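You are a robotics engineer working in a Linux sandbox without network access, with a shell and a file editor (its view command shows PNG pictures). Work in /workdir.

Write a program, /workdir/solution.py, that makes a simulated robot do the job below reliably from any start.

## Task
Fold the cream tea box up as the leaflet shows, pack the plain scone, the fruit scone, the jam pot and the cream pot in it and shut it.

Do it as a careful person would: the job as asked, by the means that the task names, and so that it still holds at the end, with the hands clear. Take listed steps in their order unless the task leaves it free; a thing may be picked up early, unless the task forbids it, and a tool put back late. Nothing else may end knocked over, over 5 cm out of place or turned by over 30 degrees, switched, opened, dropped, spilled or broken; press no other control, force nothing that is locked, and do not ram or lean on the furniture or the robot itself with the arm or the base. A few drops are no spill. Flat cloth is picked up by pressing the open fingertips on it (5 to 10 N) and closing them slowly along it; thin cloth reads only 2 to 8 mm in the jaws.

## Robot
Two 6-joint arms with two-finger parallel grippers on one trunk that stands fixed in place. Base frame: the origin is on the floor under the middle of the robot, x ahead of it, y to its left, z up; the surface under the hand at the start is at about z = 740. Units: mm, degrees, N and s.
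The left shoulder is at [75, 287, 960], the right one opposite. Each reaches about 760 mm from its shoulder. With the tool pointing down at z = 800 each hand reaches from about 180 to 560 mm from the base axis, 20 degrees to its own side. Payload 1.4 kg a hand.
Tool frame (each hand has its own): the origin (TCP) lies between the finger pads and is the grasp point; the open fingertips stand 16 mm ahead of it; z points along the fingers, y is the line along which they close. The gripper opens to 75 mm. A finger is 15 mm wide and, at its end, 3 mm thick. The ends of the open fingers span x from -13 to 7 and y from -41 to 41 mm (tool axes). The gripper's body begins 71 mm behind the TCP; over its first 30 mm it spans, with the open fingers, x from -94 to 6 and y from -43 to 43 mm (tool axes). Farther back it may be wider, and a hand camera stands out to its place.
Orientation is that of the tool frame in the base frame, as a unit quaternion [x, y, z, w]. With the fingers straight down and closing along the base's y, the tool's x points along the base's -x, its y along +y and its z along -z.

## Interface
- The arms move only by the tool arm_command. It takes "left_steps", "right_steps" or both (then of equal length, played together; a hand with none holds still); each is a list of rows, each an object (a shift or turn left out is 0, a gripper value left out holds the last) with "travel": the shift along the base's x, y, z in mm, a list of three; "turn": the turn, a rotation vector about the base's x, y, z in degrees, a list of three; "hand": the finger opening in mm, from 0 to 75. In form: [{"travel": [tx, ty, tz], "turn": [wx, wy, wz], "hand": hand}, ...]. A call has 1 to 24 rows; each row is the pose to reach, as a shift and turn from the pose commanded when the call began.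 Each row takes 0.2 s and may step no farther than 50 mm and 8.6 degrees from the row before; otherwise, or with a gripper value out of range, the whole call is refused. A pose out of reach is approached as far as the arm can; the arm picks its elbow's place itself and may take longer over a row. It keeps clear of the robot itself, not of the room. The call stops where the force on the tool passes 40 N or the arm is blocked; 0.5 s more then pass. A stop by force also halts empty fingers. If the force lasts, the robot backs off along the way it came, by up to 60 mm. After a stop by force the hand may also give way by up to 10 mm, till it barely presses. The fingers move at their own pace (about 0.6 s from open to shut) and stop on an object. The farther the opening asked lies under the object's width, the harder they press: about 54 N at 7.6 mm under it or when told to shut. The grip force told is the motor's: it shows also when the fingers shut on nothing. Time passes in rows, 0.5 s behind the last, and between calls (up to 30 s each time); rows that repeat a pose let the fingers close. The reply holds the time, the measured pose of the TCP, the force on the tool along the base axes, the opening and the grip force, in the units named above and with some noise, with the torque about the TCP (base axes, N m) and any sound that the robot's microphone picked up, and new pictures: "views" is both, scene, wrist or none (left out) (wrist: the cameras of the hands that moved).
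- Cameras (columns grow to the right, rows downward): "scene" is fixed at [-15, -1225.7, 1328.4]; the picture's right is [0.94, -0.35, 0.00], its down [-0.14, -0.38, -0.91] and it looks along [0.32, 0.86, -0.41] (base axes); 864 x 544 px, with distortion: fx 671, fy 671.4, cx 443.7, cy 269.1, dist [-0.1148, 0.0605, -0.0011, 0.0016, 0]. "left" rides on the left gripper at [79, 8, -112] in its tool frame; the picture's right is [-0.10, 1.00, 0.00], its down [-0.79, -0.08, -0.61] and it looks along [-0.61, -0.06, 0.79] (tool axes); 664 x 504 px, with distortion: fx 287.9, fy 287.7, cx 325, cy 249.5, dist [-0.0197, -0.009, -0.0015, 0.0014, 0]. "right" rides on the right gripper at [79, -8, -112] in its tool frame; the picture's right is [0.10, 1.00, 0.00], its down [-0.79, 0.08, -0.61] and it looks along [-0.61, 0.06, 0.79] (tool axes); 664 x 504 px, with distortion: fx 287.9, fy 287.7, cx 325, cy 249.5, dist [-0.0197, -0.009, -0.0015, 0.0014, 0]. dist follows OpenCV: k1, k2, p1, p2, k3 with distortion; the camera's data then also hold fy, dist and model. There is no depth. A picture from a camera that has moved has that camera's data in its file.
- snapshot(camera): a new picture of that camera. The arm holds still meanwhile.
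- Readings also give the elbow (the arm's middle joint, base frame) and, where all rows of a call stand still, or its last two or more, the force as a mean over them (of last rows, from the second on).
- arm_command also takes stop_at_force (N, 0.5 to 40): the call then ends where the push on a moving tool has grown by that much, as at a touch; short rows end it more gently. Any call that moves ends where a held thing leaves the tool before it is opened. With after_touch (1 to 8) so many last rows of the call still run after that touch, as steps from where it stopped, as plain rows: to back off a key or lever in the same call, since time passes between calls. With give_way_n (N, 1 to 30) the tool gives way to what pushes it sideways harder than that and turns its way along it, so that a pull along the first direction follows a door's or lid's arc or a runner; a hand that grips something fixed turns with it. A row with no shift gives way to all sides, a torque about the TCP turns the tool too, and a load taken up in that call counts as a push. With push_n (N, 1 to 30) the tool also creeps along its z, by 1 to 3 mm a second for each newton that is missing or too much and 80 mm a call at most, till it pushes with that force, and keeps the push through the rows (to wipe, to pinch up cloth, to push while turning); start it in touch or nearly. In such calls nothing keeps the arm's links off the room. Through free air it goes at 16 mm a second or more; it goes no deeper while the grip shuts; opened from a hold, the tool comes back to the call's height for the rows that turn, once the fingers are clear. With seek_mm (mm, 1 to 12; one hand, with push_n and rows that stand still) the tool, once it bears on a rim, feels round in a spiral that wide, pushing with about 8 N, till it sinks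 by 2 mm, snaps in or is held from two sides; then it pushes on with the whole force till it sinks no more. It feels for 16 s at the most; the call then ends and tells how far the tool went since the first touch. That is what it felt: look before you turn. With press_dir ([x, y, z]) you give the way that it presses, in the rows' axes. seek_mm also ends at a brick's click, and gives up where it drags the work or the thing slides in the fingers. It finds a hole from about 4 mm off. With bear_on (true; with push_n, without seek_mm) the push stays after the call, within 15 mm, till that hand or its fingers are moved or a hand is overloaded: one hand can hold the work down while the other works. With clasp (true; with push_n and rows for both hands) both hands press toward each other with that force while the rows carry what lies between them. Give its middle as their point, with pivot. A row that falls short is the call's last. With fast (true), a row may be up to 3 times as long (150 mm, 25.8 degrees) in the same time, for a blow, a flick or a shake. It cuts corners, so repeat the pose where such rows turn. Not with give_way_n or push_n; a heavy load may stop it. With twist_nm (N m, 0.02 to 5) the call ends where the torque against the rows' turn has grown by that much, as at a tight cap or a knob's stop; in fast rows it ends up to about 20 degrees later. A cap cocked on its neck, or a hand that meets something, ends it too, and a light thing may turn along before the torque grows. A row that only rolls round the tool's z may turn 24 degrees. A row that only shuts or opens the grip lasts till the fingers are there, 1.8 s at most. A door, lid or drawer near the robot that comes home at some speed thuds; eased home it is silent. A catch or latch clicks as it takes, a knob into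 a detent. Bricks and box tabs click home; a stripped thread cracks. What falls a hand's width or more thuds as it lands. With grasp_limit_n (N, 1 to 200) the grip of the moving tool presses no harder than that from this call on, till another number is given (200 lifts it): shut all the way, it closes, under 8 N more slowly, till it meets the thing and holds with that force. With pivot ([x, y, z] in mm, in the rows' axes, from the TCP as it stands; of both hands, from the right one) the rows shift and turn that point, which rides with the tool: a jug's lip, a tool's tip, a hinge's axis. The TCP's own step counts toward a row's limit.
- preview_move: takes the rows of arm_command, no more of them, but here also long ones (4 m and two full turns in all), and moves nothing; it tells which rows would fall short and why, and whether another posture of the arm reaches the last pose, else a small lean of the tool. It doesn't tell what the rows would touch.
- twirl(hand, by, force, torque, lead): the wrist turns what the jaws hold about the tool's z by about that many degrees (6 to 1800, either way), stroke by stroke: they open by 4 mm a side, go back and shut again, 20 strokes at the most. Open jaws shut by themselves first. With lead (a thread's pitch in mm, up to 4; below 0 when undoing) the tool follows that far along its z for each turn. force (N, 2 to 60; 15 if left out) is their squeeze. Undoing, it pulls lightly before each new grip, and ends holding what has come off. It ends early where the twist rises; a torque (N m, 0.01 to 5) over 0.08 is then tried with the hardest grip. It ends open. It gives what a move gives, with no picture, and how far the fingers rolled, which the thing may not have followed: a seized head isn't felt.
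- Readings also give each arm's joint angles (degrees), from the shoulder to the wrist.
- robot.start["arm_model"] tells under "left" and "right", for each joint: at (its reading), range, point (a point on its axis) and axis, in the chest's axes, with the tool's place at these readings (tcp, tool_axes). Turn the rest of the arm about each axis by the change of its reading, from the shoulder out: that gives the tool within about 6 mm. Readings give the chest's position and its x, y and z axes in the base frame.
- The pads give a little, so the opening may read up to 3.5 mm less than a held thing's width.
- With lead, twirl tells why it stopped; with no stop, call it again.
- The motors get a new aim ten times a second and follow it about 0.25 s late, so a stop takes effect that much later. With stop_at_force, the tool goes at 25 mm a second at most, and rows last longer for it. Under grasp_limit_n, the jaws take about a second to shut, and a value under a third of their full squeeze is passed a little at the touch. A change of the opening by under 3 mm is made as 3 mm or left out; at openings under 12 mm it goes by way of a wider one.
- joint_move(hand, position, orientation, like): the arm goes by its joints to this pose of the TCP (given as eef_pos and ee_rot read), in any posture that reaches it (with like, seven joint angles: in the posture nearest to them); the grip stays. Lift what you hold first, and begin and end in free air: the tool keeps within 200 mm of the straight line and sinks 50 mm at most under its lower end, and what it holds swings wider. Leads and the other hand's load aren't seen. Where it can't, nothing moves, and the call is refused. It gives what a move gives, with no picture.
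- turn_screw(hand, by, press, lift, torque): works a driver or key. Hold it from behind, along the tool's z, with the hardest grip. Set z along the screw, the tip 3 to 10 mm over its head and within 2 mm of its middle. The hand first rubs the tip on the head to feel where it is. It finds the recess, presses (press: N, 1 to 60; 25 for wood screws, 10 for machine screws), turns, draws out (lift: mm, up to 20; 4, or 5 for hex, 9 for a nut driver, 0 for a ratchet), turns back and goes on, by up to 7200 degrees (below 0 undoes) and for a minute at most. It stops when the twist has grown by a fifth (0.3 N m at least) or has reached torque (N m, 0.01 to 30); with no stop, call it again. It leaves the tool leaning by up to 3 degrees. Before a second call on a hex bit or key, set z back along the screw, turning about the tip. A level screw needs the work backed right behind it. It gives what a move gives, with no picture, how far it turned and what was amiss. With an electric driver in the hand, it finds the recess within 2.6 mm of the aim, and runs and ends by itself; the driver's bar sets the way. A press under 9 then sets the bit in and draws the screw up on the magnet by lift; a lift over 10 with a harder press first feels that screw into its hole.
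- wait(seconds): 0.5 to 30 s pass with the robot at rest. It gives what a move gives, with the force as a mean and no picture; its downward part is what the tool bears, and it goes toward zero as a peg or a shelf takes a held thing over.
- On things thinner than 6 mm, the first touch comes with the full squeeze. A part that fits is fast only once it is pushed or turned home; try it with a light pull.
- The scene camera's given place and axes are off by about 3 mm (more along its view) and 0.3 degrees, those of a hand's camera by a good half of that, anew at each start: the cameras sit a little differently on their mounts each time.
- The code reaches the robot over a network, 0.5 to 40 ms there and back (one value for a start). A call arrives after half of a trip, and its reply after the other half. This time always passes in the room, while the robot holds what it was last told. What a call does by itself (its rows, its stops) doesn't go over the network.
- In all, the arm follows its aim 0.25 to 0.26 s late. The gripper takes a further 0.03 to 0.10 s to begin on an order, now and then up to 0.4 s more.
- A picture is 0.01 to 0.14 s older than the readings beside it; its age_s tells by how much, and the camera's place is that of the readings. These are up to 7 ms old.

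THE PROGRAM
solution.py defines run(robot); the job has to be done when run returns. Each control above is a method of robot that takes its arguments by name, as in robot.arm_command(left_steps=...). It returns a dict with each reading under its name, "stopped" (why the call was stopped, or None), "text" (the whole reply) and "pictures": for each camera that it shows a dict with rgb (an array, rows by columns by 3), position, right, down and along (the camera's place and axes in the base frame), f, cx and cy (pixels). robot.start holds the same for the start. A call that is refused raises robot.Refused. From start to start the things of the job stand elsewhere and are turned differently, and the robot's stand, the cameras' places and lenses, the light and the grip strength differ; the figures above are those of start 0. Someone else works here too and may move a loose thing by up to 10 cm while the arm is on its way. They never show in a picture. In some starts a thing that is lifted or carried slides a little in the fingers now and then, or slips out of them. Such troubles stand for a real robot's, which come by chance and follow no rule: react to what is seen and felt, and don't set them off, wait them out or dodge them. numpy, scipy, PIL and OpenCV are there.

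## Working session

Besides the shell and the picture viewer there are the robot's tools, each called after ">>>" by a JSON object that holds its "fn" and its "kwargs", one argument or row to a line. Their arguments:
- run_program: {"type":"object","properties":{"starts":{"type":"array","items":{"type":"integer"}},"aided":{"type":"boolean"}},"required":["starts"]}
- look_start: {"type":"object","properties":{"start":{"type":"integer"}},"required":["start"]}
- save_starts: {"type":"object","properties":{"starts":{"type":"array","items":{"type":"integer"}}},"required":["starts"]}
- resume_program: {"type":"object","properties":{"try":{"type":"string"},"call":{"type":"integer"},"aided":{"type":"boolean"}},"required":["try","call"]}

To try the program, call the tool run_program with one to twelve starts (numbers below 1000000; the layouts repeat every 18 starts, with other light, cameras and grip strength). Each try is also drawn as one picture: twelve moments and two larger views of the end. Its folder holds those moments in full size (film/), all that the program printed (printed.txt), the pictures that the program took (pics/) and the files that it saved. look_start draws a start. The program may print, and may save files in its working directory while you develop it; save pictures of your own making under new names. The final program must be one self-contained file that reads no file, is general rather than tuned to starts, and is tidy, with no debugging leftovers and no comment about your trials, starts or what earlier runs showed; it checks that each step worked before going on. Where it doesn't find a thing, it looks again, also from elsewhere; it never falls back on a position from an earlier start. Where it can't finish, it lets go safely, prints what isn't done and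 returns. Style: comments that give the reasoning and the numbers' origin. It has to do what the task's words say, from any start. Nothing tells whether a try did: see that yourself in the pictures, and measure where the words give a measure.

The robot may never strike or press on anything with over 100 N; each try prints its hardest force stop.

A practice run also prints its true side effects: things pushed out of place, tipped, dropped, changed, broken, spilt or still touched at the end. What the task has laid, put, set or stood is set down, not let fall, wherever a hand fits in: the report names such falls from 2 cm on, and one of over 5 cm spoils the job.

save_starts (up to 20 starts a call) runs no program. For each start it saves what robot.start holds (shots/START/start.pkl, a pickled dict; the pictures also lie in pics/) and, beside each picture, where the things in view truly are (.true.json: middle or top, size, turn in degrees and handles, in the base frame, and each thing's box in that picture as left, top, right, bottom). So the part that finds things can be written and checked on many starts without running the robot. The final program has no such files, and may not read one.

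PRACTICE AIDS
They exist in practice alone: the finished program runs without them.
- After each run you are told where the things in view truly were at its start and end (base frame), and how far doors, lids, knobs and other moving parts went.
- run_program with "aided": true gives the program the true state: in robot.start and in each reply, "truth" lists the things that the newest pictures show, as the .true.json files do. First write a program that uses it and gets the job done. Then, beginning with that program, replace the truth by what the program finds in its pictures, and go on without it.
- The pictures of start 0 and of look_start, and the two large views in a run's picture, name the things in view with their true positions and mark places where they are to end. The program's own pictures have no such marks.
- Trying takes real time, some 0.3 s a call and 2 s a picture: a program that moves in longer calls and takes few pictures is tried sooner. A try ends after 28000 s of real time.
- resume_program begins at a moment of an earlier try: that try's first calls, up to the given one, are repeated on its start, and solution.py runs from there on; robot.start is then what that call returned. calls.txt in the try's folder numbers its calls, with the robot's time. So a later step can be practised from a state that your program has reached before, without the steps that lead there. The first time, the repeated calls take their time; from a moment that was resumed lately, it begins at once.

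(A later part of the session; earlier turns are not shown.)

>>> {"fn": "run_program", "kwargs": {
  "starts": [153,156,159,161,162,163,166,169,170,172,175,176],
  "aided": true
}}

```text
start 153: the program ran to its end; ended at 945 s after 541 calls; force stops 0; side effects: none; picture: runs/094_start153/film.png
truly, at the start (base frame, mm): cream tea box middle [409.0, 116.0, 741.0], turned 175.0 degrees; plain scone middle [465.0, 470.0, 760.0], turned 155.0 degrees; cream tea box inside top [409.0, 114.0, 743.0], turned 175.0 degrees; fruit scone middle [546.0, 432.0, 760.0], turned -165.0 degrees; jam pot middle [369.0, -310.0, 760.0], turned -121.0 degrees; cream pot middle [446.0, -356.0, 759.0], turned -121.0 degrees; cream tea box right lid wing middle [294.0, -94.0, 741.0], turned to 0.0 degrees (shut 90.0, open 0.0); cream tea box right back ear middle [294.0, 15.0, 741.0], turned to 0.0 degrees (shut 90.0, open 0.0); cream tea box right front ear middle [314.0, 237.0, 741.0], turned to -0.0 degrees (shut 90.0, open 0.0); cream tea box lid middle [390.0, -100.0, 741.0], turned to 0.0 degrees (shut 90.0, open 0.0); cream tea box back wall middle [399.0, 5.0, 741.0], turned to -0.0 degrees (shut 90.0, open 0.0); cream tea box front wall middle [419.0, 226.0, 741.0], turned to -0.0 degrees (shut 90.0, open 0.0); cream tea box wall top middle [421.0, 251.0, 741.0], turned to 0.0 degrees (shut 90.0, open 0.0); cream tea box right side middle [304.0, 125.0, 741.0], turned to 0.0 degrees (shut 90.0, open 0.0); cream tea box inner wall middle [423.0, 275.0, 741.0], turned to 0.0 degrees (shut 90.0, open 0.0); cream tea box lid flap middle [381.0, -201.0, 741.0], turned to 0.0 degrees (shut 90.0, open 0.0)
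truly, at the end (base frame, mm): cream tea box inside top [382.0, 96.0, 743.0], turned -178.0 degrees; cream tea box wall top middle [379.0, 184.0, 785.0], turned to 88.3 degrees (shut 90.0, open 0.0); cream tea box right side middle [298.0, 95.0, 763.0], turned to 89.7 degrees (shut 90.0, open 0.0); cream tea box right lid wing middle [303.0, 91.0, 765.0], turned to 90.2 degrees (shut 90.0, open 0.0); cream tea box lid middle [382.0, 91.0, 781.0], turned to 95.0 degrees (shut 90.0, open 0.0); cream tea box inner wall middle [379.0, 180.0, 764.0], turned to 90.8 degrees (shut 90.0, open 0.0); cream tea box front wall middle [379.0, 187.0, 763.0], turned to 89.3 degrees (shut 90.0, open 0.0); cream tea box lid flap middle [379.0, 175.0, 761.0], turned to 84.5 degrees (shut 90.0, open 0.0); cream tea box right back ear middle [325.0, 10.0, 763.0], turned to 89.3 degrees (shut 90.0, open 0.0); cream tea box back wall middle [385.0, 8.0, 763.0], turned to 87.2 degrees (shut 90.0, open 0.0); cream tea box left side middle [466.0, 100.0, 763.0], turned to 90.0 degrees (shut 90.0, open 0.0); preserves tray middle [407.0, -333.0, 745.0], turned -121.0 degrees; scone tray middle [506.0, 451.0, 745.0], turned -115.0 degrees
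truly, parts that move: cream tea box right lid wing turns from 90 (shut) to 0 (open) degrees: 0 at the start, 0 to 156.7 on the way, 90.2 at the end; cream tea box right back ear turns from 90 (shut) to 0 (open) degrees: 0 at the start, -27.3 to 149.5 on the way, 89.3 at the end; cream tea box right front ear turns from 90 (shut) to 0 (open) degrees: -0 at the start, -27.3 to 143.2 on the way, 89.5 at the end; cream tea box lid turns from 90 (shut) to 0 (open) degrees: 0 at the start, -9 to 95.1 on the way, 95 at the end; cream tea box back wall turns from 90 (shut) to 0 (open) degrees: -0 at the start, -24.7 to 90.8 on the way, 87.2 at the end; cream tea box front wall turns from 90 (shut) to 0 (open) degrees: -0 at the start, -0.1 to 89.9 on the way, 89.3 at the end; cream tea box wall top turns from 90 (shut) to 0 (open) degrees: 0 at the start, 0 to 97.5 on the way, 88.3 at the end; cream tea box right side turns from 90 (shut) to 0 (open) degrees: 0 at the start, 0 to 145.8 on the way, 89.7 at the end
done

start 156: the program ran to its end; ended at 187 s after 175 calls; force stops 0; side effects: none; picture: runs/094_start156/film.png
truly, at the start (base frame, mm): cream tea box middle [419.0, -43.0, 741.0], turned -178.0 degrees; plain scone middle [363.0, 320.0, 760.0], turned 107.0 degrees; cream tea box inside top [419.0, -44.0, 743.0], turned -178.0 degrees; fruit scone middle [390.0, 234.0, 760.0], turned 147.0 degrees; jam pot middle [436.0, -469.0, 760.0], turned -161.0 degrees; cream pot middle [466.0, -554.0, 759.0], turned -161.0 degrees; cream tea box right front ear middle [310.0, 67.0, 741.0], turned to -0.0 degrees (shut 90.0, open 0.0); cream tea box wall top middle [415.0, 93.0, 741.0], turned to 0.0 degrees (shut 90.0, open 0.0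); cream tea box front wall middle [416.0, 68.0, 741.0], turned to -0.0 degrees (shut 90.0, open 0.0); cream tea box inner wall middle [414.0, 117.0, 741.0], turned to 0.0 degrees (shut 90.0, open 0.0); cream tea box right back ear middle [318.0, -156.0, 741.0], turned to 0.0 degrees (shut 90.0, open 0.0); cream tea box right lid wing middle [331.0, -265.0, 741.0], turned to 0.0 degrees (shut 90.0, open 0.0); cream tea box right side middle [314.0, -46.0, 741.0], turned to 0.0 degrees (shut 90.0, open 0.0); cream tea box lid middle [427.0, -259.0, 741.0], turned to 0.0 degrees (shut 90.0, open 0.0); cream tea box back wall middle [423.0, -153.0, 741.0], turned to -0.0 degrees (shut 90.0, open 0.0); cream tea box left front ear middle [521.0, 74.0, 741.0], turned to -0.0 degrees (shut 90.0, open 0.0)
truly, at the end (base frame, mm): cream tea box middle [390.0, -33.0, 742.0], turned 179.0 degrees; plain scone middle [363.0, 320.0, 760.0], turned 107.0 degrees; cream tea box inside top [390.0, -35.0, 743.0], turned 179.0 degrees; fruit scone middle [390.0, 234.0, 760.0], turned 147.0 degrees; jam pot middle [436.0, -469.0, 760.0], turned -161.0 degrees; cream pot middle [466.0, -554.0, 759.0], turned -161.0 degrees; cream tea box back wall middle [388.0, -144.0, 741.0], turned to -0.0 degrees (shut 90.0, open 0.0); cream tea box wall top middle [392.0, 102.0, 742.0], turned to -0.2 degrees (shut 90.0, open 0.0); cream tea box front wall middle [392.0, 77.0, 742.0], turned to 1.1 degrees (shut 90.0, open 0.0); cream tea box left back ear middle [492.0, -145.0, 748.0], turned to 0.1 degrees (shut 90.0, open 0.0); cream tea box inner wall middle [393.0, 127.0, 743.0], turned to 0.5 degrees (shut 90.0, open 0.0); cream tea box right front ear middle [287.0, 82.0, 742.0], turned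 to -0.1 degrees (shut 90.0, open 0.0); cream tea box lid middle [386.0, -250.0, 741.0], turned to 0.0 degrees (shut 90.0, open 0.0); cream tea box left lid wing middle [482.0, -254.0, 742.0], turned to 1.4 degrees (shut 90.0, open 0.0); cream tea box left side middle [495.0, -35.0, 748.0], turned to 17.0 degrees (shut 90.0, open 0.0); cream tea box right back ear middle [282.0, -141.0, 742.0], turned to -0.0 degrees (shut 90.0, open 0.0)
truly, parts that move: cream tea box right front ear turns from 90 (shut) to 0 (open) degrees: -0 at the start, -0.1 to -0 on the way, -0.1 at the end; cream tea box wall top turns from 90 (shut) to 0 (open) degrees: 0 at the start, -0.3 to 0 on the way, -0.2 at the end; cream tea box front wall turns from 90 (shut) to 0 (open) degrees: -0 at the start, -0 to 3.7 on the way, 1.1 at the end; cream tea box inner wall turns from 90 (shut) to 0 (open) degrees: 0 at the start, 0 to 0.5 on the way, 0.5 at the end; cream tea box right back ear turns from 90 (shut) to 0 (open) degrees: 0 at the start, 0 to 0 on the way, -0 at the end; cream tea box right lid wing turns from 90 (shut) to 0 (open) degrees: 0 at the start, 0 to 1.4 on the way, 1.4 at the end; cream tea box right side turns from 90 (shut) to 0 (open) degrees: 0 at the start, -0.1 to 6.5 on the way, 1.4 at the end; cream tea box lid turns from 90 (shut) to 0 (open) degrees: 0 at the start, 0 to 0 on the way, 0 at the end
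done

start 159: the program ran to its end; ended at 984 s after 579 calls; force stops 0; side effects: none; picture: runs/094_start159/film.png
truly, at the start (base frame, mm): cream tea box middle [349.0, 75.0, 741.0], turned -160.0 degrees; plain scone middle [282.0, 422.0, 760.0], turned 167.0 degrees; cream tea box inside top [350.0, 74.0, 743.0], turned -160.0 degrees; fruit scone middle [370.0, 402.0, 760.0], turned -153.0 degrees; jam pot middle [317.0, -351.0, 760.0], turned -123.0 degrees; cream pot middle [392.0, -400.0, 759.0], turned -123.0 degrees; cream tea box front wall middle [312.0, 180.0, 741.0], turned to -0.0 degrees (shut 90.0, open 0.0); cream tea box wall top middle [304.0, 203.0, 741.0], turned to 0.0 degrees (shut 90.0, open 0.0); cream tea box inner wall middle [296.0, 226.0, 741.0], turned to 0.0 degrees (shut 90.0, open 0.0); cream tea box left front ear middle [411.0, 217.0, 741.0], turned to -0.0 degrees (shut 90.0, open 0.0); cream tea box left side middle [449.0, 111.0, 741.0], turned to 0.0 degrees (shut 90.0, open 0.0); cream tea box right front ear middle [212.0, 146.0, 741.0], turned to -0.0 degrees (shut 90.0, open 0.0); cream tea box right back ear middle [287.0, -64.0, 741.0], turned to 0.0 degrees (shut 90.0, open 0.0); cream tea box right side middle [250.0, 40.0, 741.0], turned to 0.0 degrees (shut 90.0, open 0.0); cream tea box back wall middle [387.0, -29.0, 741.0], turned to -0.0 degrees (shut 90.0, open 0.0); cream tea box right lid wing middle [333.0, -163.0, 741.0], turned to 0.0 degrees (shut 90.0, open 0.0)
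truly, at the end (base frame, mm): cream tea box inside top [384.0, 59.0, 743.0], turned 179.0 degrees; cream tea box wall top middle [385.0, 147.0, 785.0], turned to 89.0 degrees (shut 90.0, open 0.0); cream tea box right side middle [300.0, 62.0, 763.0], turned to 89.6 degrees (shut 90.0, open 0.0); cream tea box right lid wing middle [305.0, 57.0, 765.0], turned to 89.8 degrees (shut 90.0, open 0.0); cream tea box lid middle [384.0, 54.0, 781.0], turned to 95.0 degrees (shut 90.0, open 0.0); cream tea box inner wall middle [385.0, 143.0, 763.0], turned to 90.1 degrees (shut 90.0, open 0.0); cream tea box front wall middle [385.0, 150.0, 763.0], turned to 89.3 degrees (shut 90.0, open 0.0); cream tea box right back ear middle [324.0, -25.0, 763.0], turned to 89.3 degrees (shut 90.0, open 0.0); cream tea box lid flap middle [385.0, 138.0, 761.0], turned to 84.6 degrees (shut 90.0, open 0.0); cream tea box back wall middle [383.0, -29.0, 763.0], turned to 87.2 degrees (shut 90.0, open 0.0); cream tea box left side middle [468.0, 60.0, 763.0], turned to 90.3 degrees (shut 90.0, open 0.0); preserves tray middle [354.0, -376.0, 745.0], turned -123.0 degrees; scone tray middle [326.0, 412.0, 745.0], turned -103.0 degrees; box leaflet middle [674.0, 31.0, 873.0], turned -89.0 degrees
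truly, parts that move: cream tea box front wall turns from 90 (shut) to 0 (open) degrees: -0 at the start, -0.1 to 90.2 on the way, 89.3 at the end; cream tea box wall top turns from 90 (shut) to 0 (open) degrees: 0 at the start, 0 to 97.6 on the way, 89 at the end; cream tea box inner wall turns from 90 (shut) to 0 (open) degrees: 0 at the start, 0 to 109.8 on the way, 90.1 at the end; cream tea box left front ear turns from 90 (shut) to 0 (open) degrees: -0 at the start, -36.5 to 143.7 on the way, 89.5 at the end; cream tea box left side turns from 90 (shut) to 0 (open) degrees: 0 at the start, 0 to 148.6 on the way, 90.3 at the end; cream tea box right front ear turns from 90 (shut) to 0 (open) degrees: -0 at the start, -34.4 to 142.8 on the way, 89.5 at the end; cream tea box right back ear turns from 90 (shut) to 0 (open) degrees: 0 at the start, -34.4 to 146.3 on the way, 89.3 at the end; cream tea box right side turns from 90 (shut) to 0 (open) degrees: 0 at the start, -0.1 to 148 on the way, 89.6 at the end
done

start 161: the program ran to its end; ended at 964 s after 558 calls; force stops 0; side effects: none; picture: runs/094_start161/film.png
truly, at the start (base frame, mm): cream tea box middle [371.0, 101.0, 741.0], turned -174.0 degrees; plain scone middle [483.0, 448.0, 760.0], turned 44.0 degrees; cream tea box inside top [371.0, 99.0, 743.0], turned -174.0 degrees; fruit scone middle [419.0, 386.0, 760.0], turned 84.0 degrees; jam pot middle [398.0, -328.0, 760.0], turned 144.0 degrees; cream pot middle [344.0, -401.0, 759.0], turned 144.0 degrees; cream tea box front wall middle [360.0, 211.0, 741.0], turned to -0.0 degrees (shut 90.0, open 0.0); cream tea box wall top middle [358.0, 236.0, 741.0], turned to 0.0 degrees (shut 90.0, open 0.0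); cream tea box inner wall middle [355.0, 260.0, 741.0], turned to 0.0 degrees (shut 90.0, open 0.0); cream tea box right front ear middle [255.0, 203.0, 741.0], turned to -0.0 degrees (shut 90.0, open 0.0); cream tea box left front ear middle [465.0, 223.0, 741.0], turned to -0.0 degrees (shut 90.0, open 0.0); cream tea box right side middle [266.0, 90.0, 741.0], turned to 0.0 degrees (shut 90.0, open 0.0); cream tea box left side middle [476.0, 111.0, 741.0], turned to 0.0 degrees (shut 90.0, open 0.0); cream tea box right back ear middle [276.0, -19.0, 741.0], turned to 0.0 degrees (shut 90.0, open 0.0); cream tea box right lid wing middle [296.0, -127.0, 741.0], turned to 0.0 degrees (shut 90.0, open 0.0); cream tea box back wall middle [381.0, -10.0, 741.0], turned to -0.0 degrees (shut 90.0, open 0.0)
truly, at the end (base frame, mm): cream tea box inside top [384.0, 81.0, 743.0], turned -179.0 degrees; cream tea box wall top middle [382.0, 169.0, 785.0], turned to 88.6 degrees (shut 90.0, open 0.0); cream tea box right side middle [299.0, 82.0, 763.0], turned to 89.6 degrees (shut 90.0, open 0.0); cream tea box right lid wing middle [304.0, 77.0, 765.0], turned to 90.1 degrees (shut 90.0, open 0.0); cream tea box lid middle [384.0, 76.0, 781.0], turned to 95.0 degrees (shut 90.0, open 0.0); cream tea box inner wall middle [382.0, 165.0, 764.0], turned to 90.4 degrees (shut 90.0, open 0.0); cream tea box front wall middle [382.0, 172.0, 763.0], turned to 89.3 degrees (shut 90.0, open 0.0); cream tea box lid flap middle [382.0, 161.0, 761.0], turned to 84.6 degrees (shut 90.0, open 0.0); cream tea box right back ear middle [325.0, -4.0, 763.0], turned to 89.3 degrees (shut 90.0, open 0.0); cream tea box back wall middle [385.0, -7.0, 763.0], turned to 87.2 degrees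 (shut 90.0, open 0.0); cream tea box left side middle [467.0, 84.0, 763.0], turned to 90.0 degrees (shut 90.0, open 0.0); preserves tray middle [370.0, -357.0, 745.0], turned 144.0 degrees; box leaflet middle [642.0, 36.0, 873.0], turned -92.0 degrees; scone tray middle [451.0, 417.0, 745.0], turned 134.0 degrees
truly, parts that move: cream tea box front wall turns from 90 (shut) to 0 (open) degrees: -0 at the start, -0.1 to 90.6 on the way, 89.3 at the end; cream tea box wall top turns from 90 (shut) to 0 (open) degrees: 0 at the start, 0 to 97.6 on the way, 88.6 at the end; cream tea box inner wall turns from 90 (shut) to 0 (open) degrees: 0 at the start, 0 to 111.1 on the way, 90.4 at the end; cream tea box right front ear turns from 90 (shut) to 0 (open) degrees: -0 at the start, -27.9 to 142.7 on the way, 89.5 at the end; cream tea box left front ear turns from 90 (shut) to 0 (open) degrees: -0 at the start, -34 to 145.7 on the way, 89.5 at the end; cream tea box right side turns from 90 (shut) to 0 (open) degrees: 0 at the start, -0.1 to 146.5 on the way, 89.6 at the end; cream tea box left side turns from 90 (shut) to 0 (open) degrees: 0 at the start, 0 to 148 on the way, 90 at the end; cream tea box right back ear turns from 90 (shut) to 0 (open) degrees: 0 at the start, -27.9 to 148.9 on the way, 89.3 at the end
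done

start 162: the program ran to its end; ended at 920 s after 515 calls; force stops 0; side effects: none; picture: runs/094_start162/film.png
truly, at the start (base frame, mm): cream tea box middle [443.0, 8.0, 741.0], turned 176.0 degrees; plain scone middle [447.0, 347.0, 760.0], turned 157.0 degrees; cream tea box inside top [442.0, 6.0, 743.0], turned 176.0 degrees; fruit scone middle [530.0, 312.0, 760.0], turned -163.0 degrees; jam pot middle [465.0, -460.0, 760.0], turned 110.0 degrees; cream pot middle [380.0, -490.0, 759.0], turned 110.0 degrees; cream tea box right lid wing middle [333.0, -205.0, 741.0], turned to 0.0 degrees (shut 90.0, open 0.0); cream tea box lid middle [429.0, -208.0, 741.0], turned to 0.0 degrees (shut 90.0, open 0.0); cream tea box right back ear middle [330.0, -95.0, 741.0], turned to 0.0 degrees (shut 90.0, open 0.0); cream tea box lid flap middle [423.0, -309.0, 741.0], turned to 0.0 degrees (shut 90.0, open 0.0); cream tea box back wall middle [436.0, -103.0, 741.0], turned to -0.0 degrees (shut 90.0, open 0.0); cream tea box left lid wing middle [525.0, -217.0, 741.0], turned to 0.0 degrees (shut 90.0, open 0.0); cream tea box right side middle [337.0, 15.0, 741.0], turned to 0.0 degrees (shut 90.0, open 0.0); cream tea box left back ear middle [541.0, -109.0, 741.0], turned to 0.0 degrees (shut 90.0, open 0.0); preserves tray middle [422.0, -475.0, 745.0], turned 110.0 degrees; scone tray middle [488.0, 329.0, 745.0], turned -113.0 degrees
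truly, at the end (base frame, mm): cream tea box middle [382.0, 33.0, 741.0], turned -179.0 degrees; cream tea box inside top [382.0, 31.0, 743.0], turned -179.0 degrees; cream tea box wall top middle [380.0, 119.0, 785.0], turned to 88.8 degrees (shut 90.0, open 0.0); cream tea box right side middle [298.0, 31.0, 763.0], turned to 89.6 degrees (shut 90.0, open 0.0); cream tea box right lid wing middle [302.0, 26.0, 765.0], turned to 89.4 degrees (shut 90.0, open 0.0); cream tea box lid middle [382.0, 25.0, 781.0], turned to 95.0 degrees (shut 90.0, open 0.0); cream tea box inner wall middle [380.0, 115.0, 763.0], turned to 90.2 degrees (shut 90.0, open 0.0); cream tea box front wall middle [380.0, 122.0, 763.0], turned to 89.3 degrees (shut 90.0, open 0.0); cream tea box lid flap middle [380.0, 110.0, 761.0], turned to 84.6 degrees (shut 90.0, open 0.0); cream tea box right back ear middle [324.0, -54.0, 763.0], turned to 89.4 degrees (shut 90.0, open 0.0); cream tea box back wall middle [383.0, -58.0, 763.0], turned to 87.2 degrees (shut 90.0, open 0.0); cream tea box left side middle [466.0, 34.0, 763.0], turned to 90.4 degrees (shut 90.0, open 0.0); scone tray middle [488.0, 329.0, 745.0], turned -113.0 degrees; preserves tray middle [422.0, -475.0, 745.0], turned 110.0 degrees; box leaflet middle [702.0, -88.0, 873.0], turned -92.0 degrees
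truly, parts that move: cream tea box right lid wing turns from 90 (shut) to 0 (open) degrees: 0 at the start, 0 to 154.2 on the way, 89.4 at the end; cream tea box lid turns from 90 (shut) to 0 (open) degrees: 0 at the start, -8.2 to 95 on the way, 95 at the end; cream tea box right back ear turns from 90 (shut) to 0 (open) degrees: 0 at the start, -28.5 to 151.7 on the way, 89.4 at the end; cream tea box lid flap turns from 90 (shut) to 0 (open) degrees: 0 at the start, 0 to 123.5 on the way, 84.6 at the end; cream tea box back wall turns from 90 (shut) to 0 (open) degrees: -0 at the start, -26.9 to 90.8 on the way, 87.2 at the end; cream tea box left lid wing turns from 90 (shut) to 0 (open) degrees: 0 at the start, 0 to 163 on the way, 97.6 at the end; cream tea box right side turns from 90 (shut) to 0 (open) degrees: 0 at the start, -0.1 to 146.7 on the way, 89.6 at the end; cream tea box left back ear turns from 90 (shut) to 0 (open) degrees: 0 at the start, -28.8 to 158.6 on the way, 89.4 at the end
done

start 163: the program ran to its end; ended at 934 s after 533 calls; force stops 0; side effects: none; picture: runs/094_start163/film.png
truly, at the start (base frame, mm): cream tea box middle [393.0, 63.0, 741.0], turned 176.0 degrees; plain scone middle [462.0, 432.0, 760.0], turned 13.0 degrees; cream tea box inside top [393.0, 61.0, 743.0], turned 176.0 degrees; fruit scone middle [375.0, 412.0, 760.0], turned 53.0 degrees; jam pot middle [516.0, -422.0, 760.0], turned 15.0 degrees; cream pot middle [492.0, -335.0, 759.0], turned 15.0 degrees; cream tea box right lid wing middle [281.0, -149.0, 741.0], turned to 0.0 degrees (shut 90.0, open 0.0); cream tea box lid middle [377.0, -153.0, 741.0], turned to 0.0 degrees (shut 90.0, open 0.0); cream tea box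 right back ear middle [280.0, -39.0, 741.0], turned to 0.0 degrees (shut 90.0, open 0.0); cream tea box back wall middle [385.0, -48.0, 741.0], turned to -0.0 degrees (shut 90.0, open 0.0); cream tea box right front ear middle [296.0, 183.0, 741.0], turned to -0.0 degrees (shut 90.0, open 0.0); cream tea box lid flap middle [370.0, -253.0, 741.0], turned to 0.0 degrees (shut 90.0, open 0.0); cream tea box right side middle [288.0, 71.0, 741.0], turned to 0.0 degrees (shut 90.0, open 0.0); cream tea box left lid wing middle [473.0, -163.0, 741.0], turned to 0.0 degrees (shut 90.0, open 0.0); cream tea box front wall middle [401.0, 173.0, 741.0], turned to -0.0 degrees (shut 90.0, open 0.0); cream tea box left back ear middle [490.0, -55.0, 741.0], turned to 0.0 degrees (shut 90.0, open 0.0)
truly, at the end (base frame, mm): cream tea box middle [379.0, 61.0, 741.0], turned -178.0 degrees; cream tea box inside top [379.0, 59.0, 743.0], turned -178.0 degrees; cream tea box wall top middle [375.0, 147.0, 785.0], turned to 87.9 degrees (shut 90.0, open 0.0); cream tea box right side middle [295.0, 58.0, 763.0], turned to 90.3 degrees (shut 90.0, open 0.0); cream tea box right lid wing middle [299.0, 53.0, 765.0], turned to 90.2 degrees (shut 90.0, open 0.0); cream tea box lid middle [379.0, 54.0, 781.0], turned to 95.0 degrees (shut 90.0, open 0.0); cream tea box inner wall middle [375.0, 143.0, 764.0], turned to 91.1 degrees (shut 90.0, open 0.0); cream tea box front wall middle [375.0, 150.0, 763.0], turned to 89.3 degrees (shut 90.0, open 0.0); cream tea box lid flap middle [376.0, 138.0, 761.0], turned to 84.5 degrees (shut 90.0, open 0.0); cream tea box right back ear middle [322.0, -27.0, 763.0], turned to 89.4 degrees (shut 90.0, open 0.0); cream tea box back wall middle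 [382.0, -29.0, 763.0], turned to 87.2 degrees (shut 90.0, open 0.0); cream tea box left side middle [463.0, 64.0, 763.0], turned to 89.6 degrees (shut 90.0, open 0.0); scone tray middle [419.0, 422.0, 745.0], turned 103.0 degrees; preserves tray middle [504.0, -378.0, 745.0], turned 15.0 degrees
truly, parts that move: cream tea box right lid wing turns from 90 (shut) to 0 (open) degrees: 0 at the start, -0.1 to 153.1 on the way, 90.2 at the end; cream tea box lid turns from 90 (shut) to 0 (open) degrees: 0 at the start, -8.5 to 95 on the way, 95 at the end; cream tea box right back ear turns from 90 (shut) to 0 (open) degrees: 0 at the start, -26 to 147.7 on the way, 89.4 at the end; cream tea box back wall turns from 90 (shut) to 0 (open) degrees: -0 at the start, -25.2 to 90.8 on the way, 87.2 at the end; cream tea box right front ear turns from 90 (shut) to 0 (open) degrees: -0 at the start, -26 to 141 on the way, 89.5 at the end; cream tea box lid flap turns from 90 (shut) to 0 (open) degrees: 0 at the start, 0 to 124 on the way, 84.5 at the end; cream tea box right side turns from 90 (shut) to 0 (open) degrees: 0 at the start, 0 to 145.3 on the way, 90.3 at the end; cream tea box left lid wing turns from 90 (shut) to 0 (open) degrees: 0 at the start, 0 to 157.5 on the way, 93.9 at the end
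done

start 166: the program ran to its end; ended at 1036 s after 614 calls; force stops 0; side effects: none; picture: runs/094_start166/film.png
truly, at the start (base frame, mm): cream tea box middle [501.0, -10.0, 741.0], turned 169.0 degrees; plain scone middle [432.0, 343.0, 760.0], turned 156.0 degrees; cream tea box inside top [501.0, -12.0, 743.0], turned 169.0 degrees; fruit scone middle [514.0, 307.0, 760.0], turned -164.0 degrees; jam pot middle [502.0, -493.0, 760.0], turned -45.0 degrees; cream pot middle [565.0, -429.0, 759.0], turned -45.0 degrees; cream tea box right lid wing middle [366.0, -208.0, 741.0], turned to 0.0 degrees (shut 90.0, open 0.0); cream tea box right back ear middle [377.0, -99.0, 741.0], turned to 0.0 degrees (shut 90.0, open 0.0); cream tea box lid middle [461.0, -223.0, 741.0], turned to 0.0 degrees (shut 90.0, open 0.0); cream tea box right front ear middle [419.0, 120.0, 741.0], turned to -0.0 degrees (shut 90.0, open 0.0); cream tea box back wall middle [481.0, -119.0, 741.0], turned to -0.0 degrees (shut 90.0, open 0.0); cream tea box lid flap middle [442.0, -322.0, 741.0], turned to 0.0 degrees (shut 90.0, open 0.0); cream tea box right side middle [398.0, 9.0, 741.0], turned to 0.0 degrees (shut 90.0, open 0.0); cream tea box left lid wing middle [555.0, -244.0, 741.0], turned to 0.0 degrees (shut 90.0, open 0.0); cream tea box front wall middle [522.0, 98.0, 741.0], turned to -0.0 degrees (shut 90.0, open 0.0); cream tea box wall top middle [527.0, 123.0, 741.0], turned to 0.0 degrees (shut 90.0, open 0.0)
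truly, at the end (base frame, mm): cream tea box inside top [389.0, 37.0, 743.0], turned 176.0 degrees; cream tea box wall top middle [396.0, 125.0, 785.0], turned to 88.1 degrees (shut 90.0, open 0.0); cream tea box right side middle [305.0, 45.0, 763.0], turned to 89.6 degrees (shut 90.0, open 0.0); cream tea box right lid wing middle [310.0, 40.0, 765.0], turned to 90.1 degrees (shut 90.0, open 0.0); cream tea box lid middle [389.0, 32.0, 781.0], turned to 95.0 degrees (shut 90.0, open 0.0); cream tea box inner wall middle [395.0, 121.0, 764.0], turned to 90.9 degrees (shut 90.0, open 0.0); cream tea box right back ear middle [323.0, -42.0, 763.0], turned to 89.3 degrees (shut 90.0, open 0.0); cream tea box front wall middle [396.0, 128.0, 763.0], turned to 89.3 degrees (shut 90.0, open 0.0); cream tea box lid flap middle [395.0, 116.0, 761.0], turned to 84.5 degrees (shut 90.0, open 0.0); cream tea box back wall middle [382.0, -51.0, 763.0], turned to 87.2 degrees (shut 90.0, open 0.0); cream tea box left side middle [473.0, 33.0, 763.0], turned to 90.3 degrees (shut 90.0, open 0.0); scone tray middle [473.0, 325.0, 745.0], turned -114.0 degrees
truly, parts that move: cream tea box right lid wing turns from 90 (shut) to 0 (open) degrees: 0 at the start, 0 to 159 on the way, 90.1 at the end; cream tea box right back ear turns from 90 (shut) to 0 (open) degrees: 0 at the start, -41.2 to 150.6 on the way, 89.3 at the end; cream tea box lid turns from 90 (shut) to 0 (open) degrees: 0 at the start, -8.5 to 95.1 on the way, 95 at the end; cream tea box right front ear turns from 90 (shut) to 0 (open) degrees: -0 at the start, -41.2 to 142.4 on the way, 89.5 at the end; cream tea box back wall turns from 90 (shut) to 0 (open) degrees: -0 at the start, -25.9 to 90.9 on the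 way, 87.2 at the end; cream tea box lid flap turns from 90 (shut) to 0 (open) degrees: 0 at the start, 0 to 123.7 on the way, 84.5 at the end; cream tea box right side turns from 90 (shut) to 0 (open) degrees: 0 at the start, -2.6 to 149.7 on the way, 89.6 at the end; cream tea box left lid wing turns from 90 (shut) to 0 (open) degrees: 0 at the start, 0 to 148.7 on the way, 87.8 at the end
done

start 169: the program ran to its end; ended at 989 s after 567 calls; force stops 0; side effects: none; picture: runs/094_start169/film.png
truly, at the start (base frame, mm): cream tea box middle [340.0, 103.0, 741.0], turned 167.0 degrees; plain scone middle [405.0, 417.0, 760.0], turned -111.0 degrees; cream tea box inside top [340.0, 101.0, 743.0], turned 167.0 degrees; fruit scone middle [437.0, 501.0, 760.0], turned -71.0 degrees; jam pot middle [389.0, -357.0, 760.0], turned -66.0 degrees; cream pot middle [471.0, -321.0, 759.0], turned -66.0 degrees; cream tea box right front ear middle [264.0, 237.0, 741.0], turned to -0.0 degrees (shut 90.0, open 0.0); preserves tray middle [430.0, -339.0, 745.0], turned -66.0 degrees; cream tea box wall top middle [372.0, 235.0, 741.0], turned to 0.0 degrees (shut 90.0, open 0.0); cream tea box front wall middle [366.0, 211.0, 741.0], turned to -0.0 degrees (shut 90.0, open 0.0); cream tea box inner wall middle [378.0, 259.0, 741.0], turned to 0.0 degrees (shut 90.0, open 0.0); cream tea box right side middle [238.0, 128.0, 741.0], turned to 0.0 degrees (shut 90.0, open 0.0); cream tea box left front ear middle [469.0, 188.0, 741.0], turned to -0.0 degrees (shut 90.0, open 0.0); cream tea box left side middle [443.0, 78.0, 741.0], turned to 0.0 degrees (shut 90.0, open 0.0); scone tray middle [421.0, 459.0, 745.0], turned -21.0 degrees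; cream tea box lid flap middle [266.0, -205.0, 741.0], turned to 0.0 degrees (shut 90.0, open 0.0)
truly, at the end (base frame, mm): cream tea box inside top [385.0, 64.0, 743.0], turned 177.0 degrees; cream tea box wall top middle [391.0, 152.0, 785.0], turned to 88.1 degrees (shut 90.0, open 0.0); cream tea box right side middle [302.0, 70.0, 763.0], turned to 89.6 degrees (shut 90.0, open 0.0); cream tea box right lid wing middle [306.0, 65.0, 765.0], turned to 90.2 degrees (shut 90.0, open 0.0); cream tea box lid middle [385.0, 59.0, 781.0], turned to 95.0 degrees (shut 90.0, open 0.0); cream tea box inner wall middle [390.0, 148.0, 764.0], turned to 90.9 degrees (shut 90.0, open 0.0); cream tea box front wall middle [391.0, 155.0, 763.0], turned to 89.3 degrees (shut 90.0, open 0.0); cream tea box lid flap middle [390.0, 143.0, 761.0], turned to 84.6 degrees (shut 90.0, open 0.0); cream tea box right back ear middle [321.0, -17.0, 763.0], turned to 89.3 degrees (shut 90.0, open 0.0); cream tea box back wall middle [380.0, -24.0, 763.0], turned to 87.2 degrees (shut 90.0, open 0.0); cream tea box left side middle [469.0, 61.0, 763.0], turned to 90.4 degrees (shut 90.0, open 0.0); box leaflet middle [616.0, 100.0, 873.0], turned -95.0 degrees; preserves tray middle [430.0, -339.0, 745.0], turned -66.0 degrees; scone tray middle [421.0, 459.0, 745.0], turned -21.0 degrees
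truly, parts that move: cream tea box right front ear turns from 90 (shut) to 0 (open) degrees: -0 at the start, -28.4 to 142.1 on the way, 89.5 at the end; cream tea box wall top turns from 90 (shut) to 0 (open) degrees: 0 at the start, 0 to 97.6 on the way, 88.1 at the end; cream tea box front wall turns from 90 (shut) to 0 (open) degrees: -0 at the start, -0.1 to 90 on the way, 89.3 at the end; cream tea box inner wall turns from 90 (shut) to 0 (open) degrees: 0 at the start, 0 to 109.6 on the way, 90.9 at the end; cream tea box right side turns from 90 (shut) to 0 (open) degrees: 0 at the start, 0 to 146.7 on the way, 89.6 at the end; cream tea box left front ear turns from 90 (shut) to 0 (open) degrees: -0 at the start, -28 to 143.6 on the way, 89.6 at the end; cream tea box left side turns from 90 (shut) to 0 (open) degrees: 0 at the start, 0 to 146.6 on the way, 90.4 at the end; cream tea box lid flap turns from 90 (shut) to 0 (open) degrees: 0 at the start, -0.1 to 124.4 on the way, 84.6 at the end
done

start 170: the program ran to its end; ended at 1042 s after 606 calls; force stops 0; side effects: none; picture: runs/094_start170/film.png
truly, at the start (base frame, mm): cream tea box middle [409.0, -40.0, 741.0], turned 176.0 degrees; plain scone middle [533.0, 341.0, 760.0], turned 171.0 degrees; cream tea box inside top [409.0, -42.0, 743.0], turned 176.0 degrees; fruit scone middle [622.0, 327.0, 760.0], turned -149.0 degrees; jam pot middle [615.0, -461.0, 760.0], turned 111.0 degrees; cream pot middle [531.0, -493.0, 759.0], turned 111.0 degrees; cream tea box right front ear middle [311.0, 79.0, 741.0], turned to -0.0 degrees (shut 90.0, open 0.0); cream tea box right side middle [304.0, -34.0, 741.0], turned to -0.0 degrees (shut 90.0, open 0.0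); cream tea box front wall middle [417.0, 70.0, 741.0], turned to -0.0 degrees (shut 90.0, open 0.0); cream tea box wall top middle [418.0, 95.0, 741.0], turned to -0.0 degrees (shut 90.0, open 0.0); cream tea box inner wall middle [420.0, 119.0, 741.0], turned to 0.0 degrees (shut 90.0, open 0.0); cream tea box right back ear middle [297.0, -143.0, 741.0], turned to 0.0 degrees (shut 90.0, open 0.0); cream tea box lid flap middle [389.0, -357.0, 741.0], turned to 0.0 degrees (shut 90.0, open 0.0); cream tea box back wall middle [402.0, -151.0, 741.0], turned to -0.0 degrees (shut 90.0, open 0.0); cream tea box left front ear middle [522.0, 65.0, 741.0], turned to -0.0 degrees (shut 90.0, open 0.0); cream tea box right lid wing middle [299.0, -253.0, 741.0], turned to 0.0 degrees (shut 90.0, open 0.0)
truly, at the end (base frame, mm): cream tea box inside top [397.0, 27.0, 743.0], turned 177.0 degrees; cream tea box right side middle [313.0, 33.0, 763.0], turned to 89.6 degrees (shut 90.0, open 0.0); cream tea box right lid wing middle [317.0, 28.0, 765.0], turned to 90.1 degrees (shut 90.0, open 0.0); cream tea box wall top middle [401.0, 114.0, 785.0], turned to 88.4 degrees (shut 90.0, open 0.0); cream tea box lid middle [396.0, 21.0, 781.0], turned to 95.0 degrees (shut 90.0, open 0.0); cream tea box inner wall middle [401.0, 110.0, 764.0], turned to 90.7 degrees (shut 90.0, open 0.0); cream tea box front wall middle [401.0, 117.0, 763.0], turned to 89.3 degrees (shut 90.0, open 0.0); cream tea box lid flap middle [401.0, 106.0, 761.0], turned to 84.5 degrees (shut 90.0, open 0.0); cream tea box right back ear middle [332.0, -54.0, 763.0], turned to 89.3 degrees (shut 90.0, open 0.0); cream tea box back wall middle [392.0, -62.0, 763.0], turned to 87.2 degrees (shut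 90.0, open 0.0); cream tea box left side middle [480.0, 24.0, 763.0], turned to 90.9 degrees (shut 90.0, open 0.0); scone tray middle [578.0, 334.0, 745.0], turned -99.0 degrees
truly, parts that move: cream tea box right front ear turns from 90 (shut) to 0 (open) degrees: -0 at the start, -29.2 to 139.3 on the way, 89.5 at the end; cream tea box right side turns from 90 (shut) to 0 (open) degrees: -0 at the start, -1.2 to 146.9 on the way, 89.6 at the end; cream tea box front wall turns from 90 (shut) to 0 (open) degrees: -0 at the start, -0.1 to 90 on the way, 89.3 at the end; cream tea box wall top turns from 90 (shut) to 0 (open) degrees: -0 at the start, -0.3 to 97.6 on the way, 88.4 at the end; cream tea box inner wall turns from 90 (shut) to 0 (open) degrees: 0 at the start, 0 to 109 on the way, 90.7 at the end; cream tea box right back ear turns from 90 (shut) to 0 (open) degrees: 0 at the start, -29.1 to 148.5 on the way, 89.3 at the end; cream tea box lid flap turns from 90 (shut) to 0 (open) degrees: 0 at the start, 0 to 120.7 on the way, 84.5 at the end; cream tea box back wall turns from 90 (shut) to 0 (open) degrees: -0 at the start, -24.5 to 90.9 on the way, 87.2 at the end
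done

start 172: the program ran to its end; ended at 974 s after 541 calls; force stops 0; side effects: none; picture: runs/094_start172/film.png
truly, at the start (base frame, mm): cream tea box middle [447.0, 31.0, 741.0], turned 159.0 degrees; plain scone middle [517.0, 343.0, 760.0], turned 10.0 degrees; cream tea box inside top [446.0, 30.0, 743.0], turned 159.0 degrees; fruit scone middle [428.0, 327.0, 760.0], turned 50.0 degrees; jam pot middle [393.0, -477.0, 760.0], turned -13.0 degrees; cream pot middle [413.0, -389.0, 759.0], turned -13.0 degrees; cream tea box lid middle [368.0, -170.0, 741.0], turned to 0.0 degrees (shut 90.0, open 0.0); cream tea box right side middle [348.0, 70.0, 741.0], turned to 0.0 degrees (shut 90.0, open 0.0); cream tea box right lid wing middle [277.0, -138.0, 741.0], turned to 0.0 degrees (shut 90.0, open 0.0); cream tea box back wall middle [406.0, -72.0, 741.0], turned to -0.0 degrees (shut 90.0, open 0.0); cream tea box right front ear middle [390.0, 175.0, 741.0], turned to -0.0 degrees (shut 90.0, open 0.0); cream tea box left lid wing middle [456.0, -208.0, 741.0], turned to 0.0 degrees (shut 90.0, open 0.0); cream tea box lid flap middle [331.0, -264.0, 741.0], turned to 0.0 degrees (shut 90.0, open 0.0); cream tea box right back ear middle [308.0, -33.0, 741.0], turned to 0.0 degrees (shut 90.0, open 0.0); cream tea box left back ear middle [505.0, -110.0, 741.0], turned to 0.0 degrees (shut 90.0, open 0.0); cream tea box front wall middle [487.0, 134.0, 741.0], turned to -0.0 degrees (shut 90.0, open 0.0)
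truly, at the end (base frame, mm): cream tea box inside top [392.0, 25.0, 743.0], turned 177.0 degrees; cream tea box wall top middle [397.0, 113.0, 785.0], turned to 88.6 degrees (shut 90.0, open 0.0); cream tea box right side middle [308.0, 32.0, 763.0], turned to 89.6 degrees (shut 90.0, open 0.0); cream tea box right lid wing middle [313.0, 26.0, 765.0], turned to 90.2 degrees (shut 90.0, open 0.0); cream tea box lid middle [392.0, 20.0, 781.0], turned to 95.0 degrees (shut 90.0, open 0.0); cream tea box inner wall middle [397.0, 109.0, 764.0], turned to 90.4 degrees (shut 90.0, open 0.0); cream tea box right back ear middle [328.0, -55.0, 763.0], turned to 89.8 degrees (shut 90.0, open 0.0); cream tea box front wall middle [397.0, 116.0, 763.0], turned to 89.3 degrees (shut 90.0, open 0.0); cream tea box lid flap middle [397.0, 105.0, 761.0], turned to 84.6 degrees (shut 90.0, open 0.0); cream tea box back wall middle [387.0, -63.0, 763.0], turned to 87.2 degrees (shut 90.0, open 0.0); cream tea box left side middle [476.0, 22.0, 763.0], turned to 91.1 degrees (shut 90.0, open 0.0); scone tray middle [472.0, 335.0, 745.0], turned 100.0 degrees; preserves tray middle [403.0, -433.0, 745.0], turned -13.0 degrees; box leaflet middle [700.0, 15.0, 873.0], turned -91.0 degrees
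truly, parts that move: cream tea box lid turns from 90 (shut) to 0 (open) degrees: 0 at the start, -8.5 to 95 on the way, 95 at the end; cream tea box right side turns from 90 (shut) to 0 (open) degrees: 0 at the start, 0 to 145.6 on the way, 89.6 at the end; cream tea box right lid wing turns from 90 (shut) to 0 (open) degrees: 0 at the start, -0.1 to 160.6 on the way, 90.2 at the end; cream tea box back wall turns from 90 (shut) to 0 (open) degrees: -0 at the start, -25.1 to 90.9 on the way, 87.2 at the end; cream tea box right front ear turns from 90 (shut) to 0 (open) degrees: -0 at the start, -26.7 to 140.6 on the way, 89.5 at the end; cream tea box left lid wing turns from 90 (shut) to 0 (open) degrees: 0 at the start, 0 to 157.5 on the way, 93.9 at the end; cream tea box lid flap turns from 90 (shut) to 0 (open) degrees: 0 at the start, 0 to 118 on the way, 84.6 at the end; cream tea box right back ear turns from 90 (shut) to 0 (open) degrees: 0 at the start, -26.7 to 153.2 on the way, 89.8 at the end
done

start 175: the program ran to its end; ended at 984 s after 569 calls; force stops 0; side effects: none; picture: runs/094_start175/film.png
truly, at the start (base frame, mm): cream tea box middle [374.0, 17.0, 741.0], turned 174.0 degrees; plain scone middle [545.0, 281.0, 760.0], turned -9.0 degrees; cream tea box inside top [374.0, 15.0, 743.0], turned 174.0 degrees; fruit scone middle [456.0, 295.0, 760.0], turned 31.0 degrees; jam pot middle [455.0, -515.0, 760.0], turned 11.0 degrees; cream pot middle [438.0, -426.0, 759.0], turned 11.0 degrees; cream tea box lid middle [350.0, -198.0, 741.0], turned to 0.0 degrees (shut 90.0, open 0.0); cream tea box right lid wing middle [254.0, -190.0, 741.0], turned to 0.0 degrees (shut 90.0, open 0.0); cream tea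 box back wall middle [362.0, -93.0, 741.0], turned to -0.0 degrees (shut 90.0, open 0.0); cream tea box left lid wing middle [445.0, -211.0, 741.0], turned to 0.0 degrees (shut 90.0, open 0.0); cream tea box lid flap middle [339.0, -298.0, 741.0], turned to 0.0 degrees (shut 90.0, open 0.0); cream tea box right back ear middle [257.0, -81.0, 741.0], turned to 0.0 degrees (shut 90.0, open 0.0); cream tea box left back ear middle [467.0, -104.0, 741.0], turned to 0.0 degrees (shut 90.0, open 0.0); cream tea box right side middle [269.0, 29.0, 741.0], turned to 0.0 degrees (shut 90.0, open 0.0); cream tea box left side middle [479.0, 6.0, 741.0], turned to 0.0 degrees (shut 90.0, open 0.0); preserves tray middle [447.0, -471.0, 745.0], turned 11.0 degrees
truly, at the end (base frame, mm): cream tea box inside top [385.0, 30.0, 743.0], turned 176.0 degrees; cream tea box wall top middle [391.0, 117.0, 785.0], turned to 88.4 degrees (shut 90.0, open 0.0); cream tea box right side middle [301.0, 37.0, 763.0], turned to 89.7 degrees (shut 90.0, open 0.0); cream tea box right lid wing middle [305.0, 32.0, 765.0], turned to 90.3 degrees (shut 90.0, open 0.0); cream tea box lid middle [384.0, 24.0, 781.0], turned to 95.0 degrees (shut 90.0, open 0.0); cream tea box inner wall middle [391.0, 113.0, 764.0], turned to 90.6 degrees (shut 90.0, open 0.0); cream tea box front wall middle [391.0, 121.0, 763.0], turned to 89.3 degrees (shut 90.0, open 0.0); cream tea box lid flap middle [390.0, 109.0, 761.0], turned to 84.6 degrees (shut 90.0, open 0.0); cream tea box right back ear middle [319.0, -50.0, 763.0], turned to 89.3 degrees (shut 90.0, open 0.0); cream tea box back wall middle [379.0, -59.0, 763.0], turned to 87.2 degrees (shut 90.0, open 0.0); cream tea box left side middle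 [469.0, 26.0, 763.0], turned to 90.5 degrees (shut 90.0, open 0.0); scone tray middle [501.0, 288.0, 745.0], turned 81.0 degrees; preserves tray middle [447.0, -471.0, 745.0], turned 11.0 degrees; box leaflet middle [690.0, -36.0, 873.0], turned -89.0 degrees
truly, parts that move: cream tea box lid turns from 90 (shut) to 0 (open) degrees: 0 at the start, -9.1 to 95.1 on the way, 95 at the end; cream tea box right lid wing turns from 90 (shut) to 0 (open) degrees: 0 at the start, 0 to 155.2 on the way, 90.3 at the end; cream tea box back wall turns from 90 (shut) to 0 (open) degrees: -0 at the start, -24.6 to 90.8 on the way, 87.2 at the end; cream tea box left lid wing turns from 90 (shut) to 0 (open) degrees: 0 at the start, 0 to 150.8 on the way, 88.8 at the end; cream tea box lid flap turns from 90 (shut) to 0 (open) degrees: 0 at the start, 0 to 122.2 on the way, 84.6 at the end; cream tea box right back ear turns from 90 (shut) to 0 (open) degrees: 0 at the start, -30.5 to 149.7 on the way, 89.3 at the end; cream tea box left back ear turns from 90 (shut) to 0 (open) degrees: 0 at the start, -33.7 to 157.6 on the way, 89.4 at the end; cream tea box right side turns from 90 (shut) to 0 (open) degrees: 0 at the start, -0.1 to 147.1 on the way, 89.7 at the end
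done

start 176: the program ran to its end; ended at 958 s after 541 calls; force stops 0; side effects: none; picture: runs/094_start176/film.png
truly, at the start (base frame, mm): cream tea box middle [387.0, 86.0, 741.0], turned 155.0 degrees; plain scone middle [335.0, 439.0, 760.0], turned -108.0 degrees; cream tea box inside top [386.0, 84.0, 743.0], turned 155.0 degrees; fruit scone middle [363.0, 524.0, 760.0], turned -68.0 degrees; jam pot middle [491.0, -341.0, 760.0], turned 63.0 degrees; cream pot middle [411.0, -299.0, 759.0], turned 63.0 degrees; cream tea box right front ear middle [339.0, 232.0, 741.0], turned to -0.0 degrees (shut 90.0, open 0.0); cream tea box right side middle [291.0, 130.0, 741.0], turned to 0.0 degrees (shut 90.0, open 0.0); cream tea box front wall middle [434.0, 186.0, 741.0], turned to -0.0 degrees (shut 90.0, open 0.0); cream tea box wall top middle [444.0, 209.0, 741.0], turned to 0.0 degrees (shut 90.0, open 0.0); cream tea box inner wall middle [454.0, 231.0, 741.0], turned to 0.0 degrees (shut 90.0, open 0.0); cream tea box lid middle [296.0, -111.0, 741.0], turned to 0.0 degrees (shut 90.0, open 0.0); cream tea box right lid wing middle [207.0, -73.0, 741.0], turned to 0.0 degrees (shut 90.0, open 0.0); cream tea box back wall middle [340.0, -15.0, 741.0], turned to -0.0 degrees (shut 90.0, open 0.0); cream tea box lid flap middle [253.0, -202.0, 741.0], turned to 0.0 degrees (shut 90.0, open 0.0); cream tea box right back ear middle [245.0, 30.0, 741.0], turned to 0.0 degrees (shut 90.0, open 0.0)
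truly, at the end (base frame, mm): cream tea box inside top [388.0, 102.0, 743.0], turned -180.0 degrees; cream tea box wall top middle [387.0, 190.0, 785.0], turned to 88.6 degrees (shut 90.0, open 0.0); cream tea box right side middle [304.0, 103.0, 763.0], turned to 89.7 degrees (shut 90.0, open 0.0); cream tea box right lid wing middle [308.0, 99.0, 765.0], turned to 89.9 degrees (shut 90.0, open 0.0); cream tea box lid middle [388.0, 97.0, 781.0], turned to 95.0 degrees (shut 90.0, open 0.0); cream tea box inner wall middle [387.0, 186.0, 764.0], turned to 90.5 degrees (shut 90.0, open 0.0); cream tea box front wall middle [387.0, 193.0, 763.0], turned to 89.3 degrees (shut 90.0, open 0.0); cream tea box lid flap middle [387.0, 182.0, 761.0], turned to 84.5 degrees (shut 90.0, open 0.0); cream tea box right back ear middle [329.0, 18.0, 763.0], turned to 89.3 degrees (shut 90.0, open 0.0); cream tea box back wall middle [388.0, 14.0, 763.0], turned to 87.2 degrees (shut 90.0, open 0.0); cream tea box left side middle [472.0, 105.0, 763.0], turned to 90.0 degrees (shut 90.0, open 0.0); preserves tray middle [454.0, -315.0, 745.0], turned 59.0 degrees; box leaflet middle [668.0, 120.0, 873.0], turned -99.0 degrees; scone tray middle [349.0, 481.0, 745.0], turned -18.0 degrees
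truly, parts that move: cream tea box right front ear turns from 90 (shut) to 0 (open) degrees: -0 at the start, -28.7 to 142.9 on the way, 89.5 at the end; cream tea box right side turns from 90 (shut) to 0 (open) degrees: 0 at the start, 0 to 146.7 on the way, 89.7 at the end; cream tea box front wall turns from 90 (shut) to 0 (open) degrees: -0 at the start, -0.1 to 90 on the way, 89.3 at the end; cream tea box wall top turns from 90 (shut) to 0 (open) degrees: 0 at the start, -0.7 to 97.5 on the way, 88.6 at the end; cream tea box inner wall turns from 90 (shut) to 0 (open) degrees: 0 at the start, 0 to 109.7 on the way, 90.5 at the end; cream tea box lid turns from 90 (shut) to 0 (open) degrees: 0 at the start, -8.7 to 95.1 on the way, 95 at the end; cream tea box right lid wing turns from 90 (shut) to 0 (open) degrees: 0 at the start, 0 to 151.8 on the way, 89.9 at the end; cream tea box back wall turns from 90 (shut) to 0 (open) degrees: -0 at the start, -25.3 to 90.7 on the way, 87.2 at the end
done
```

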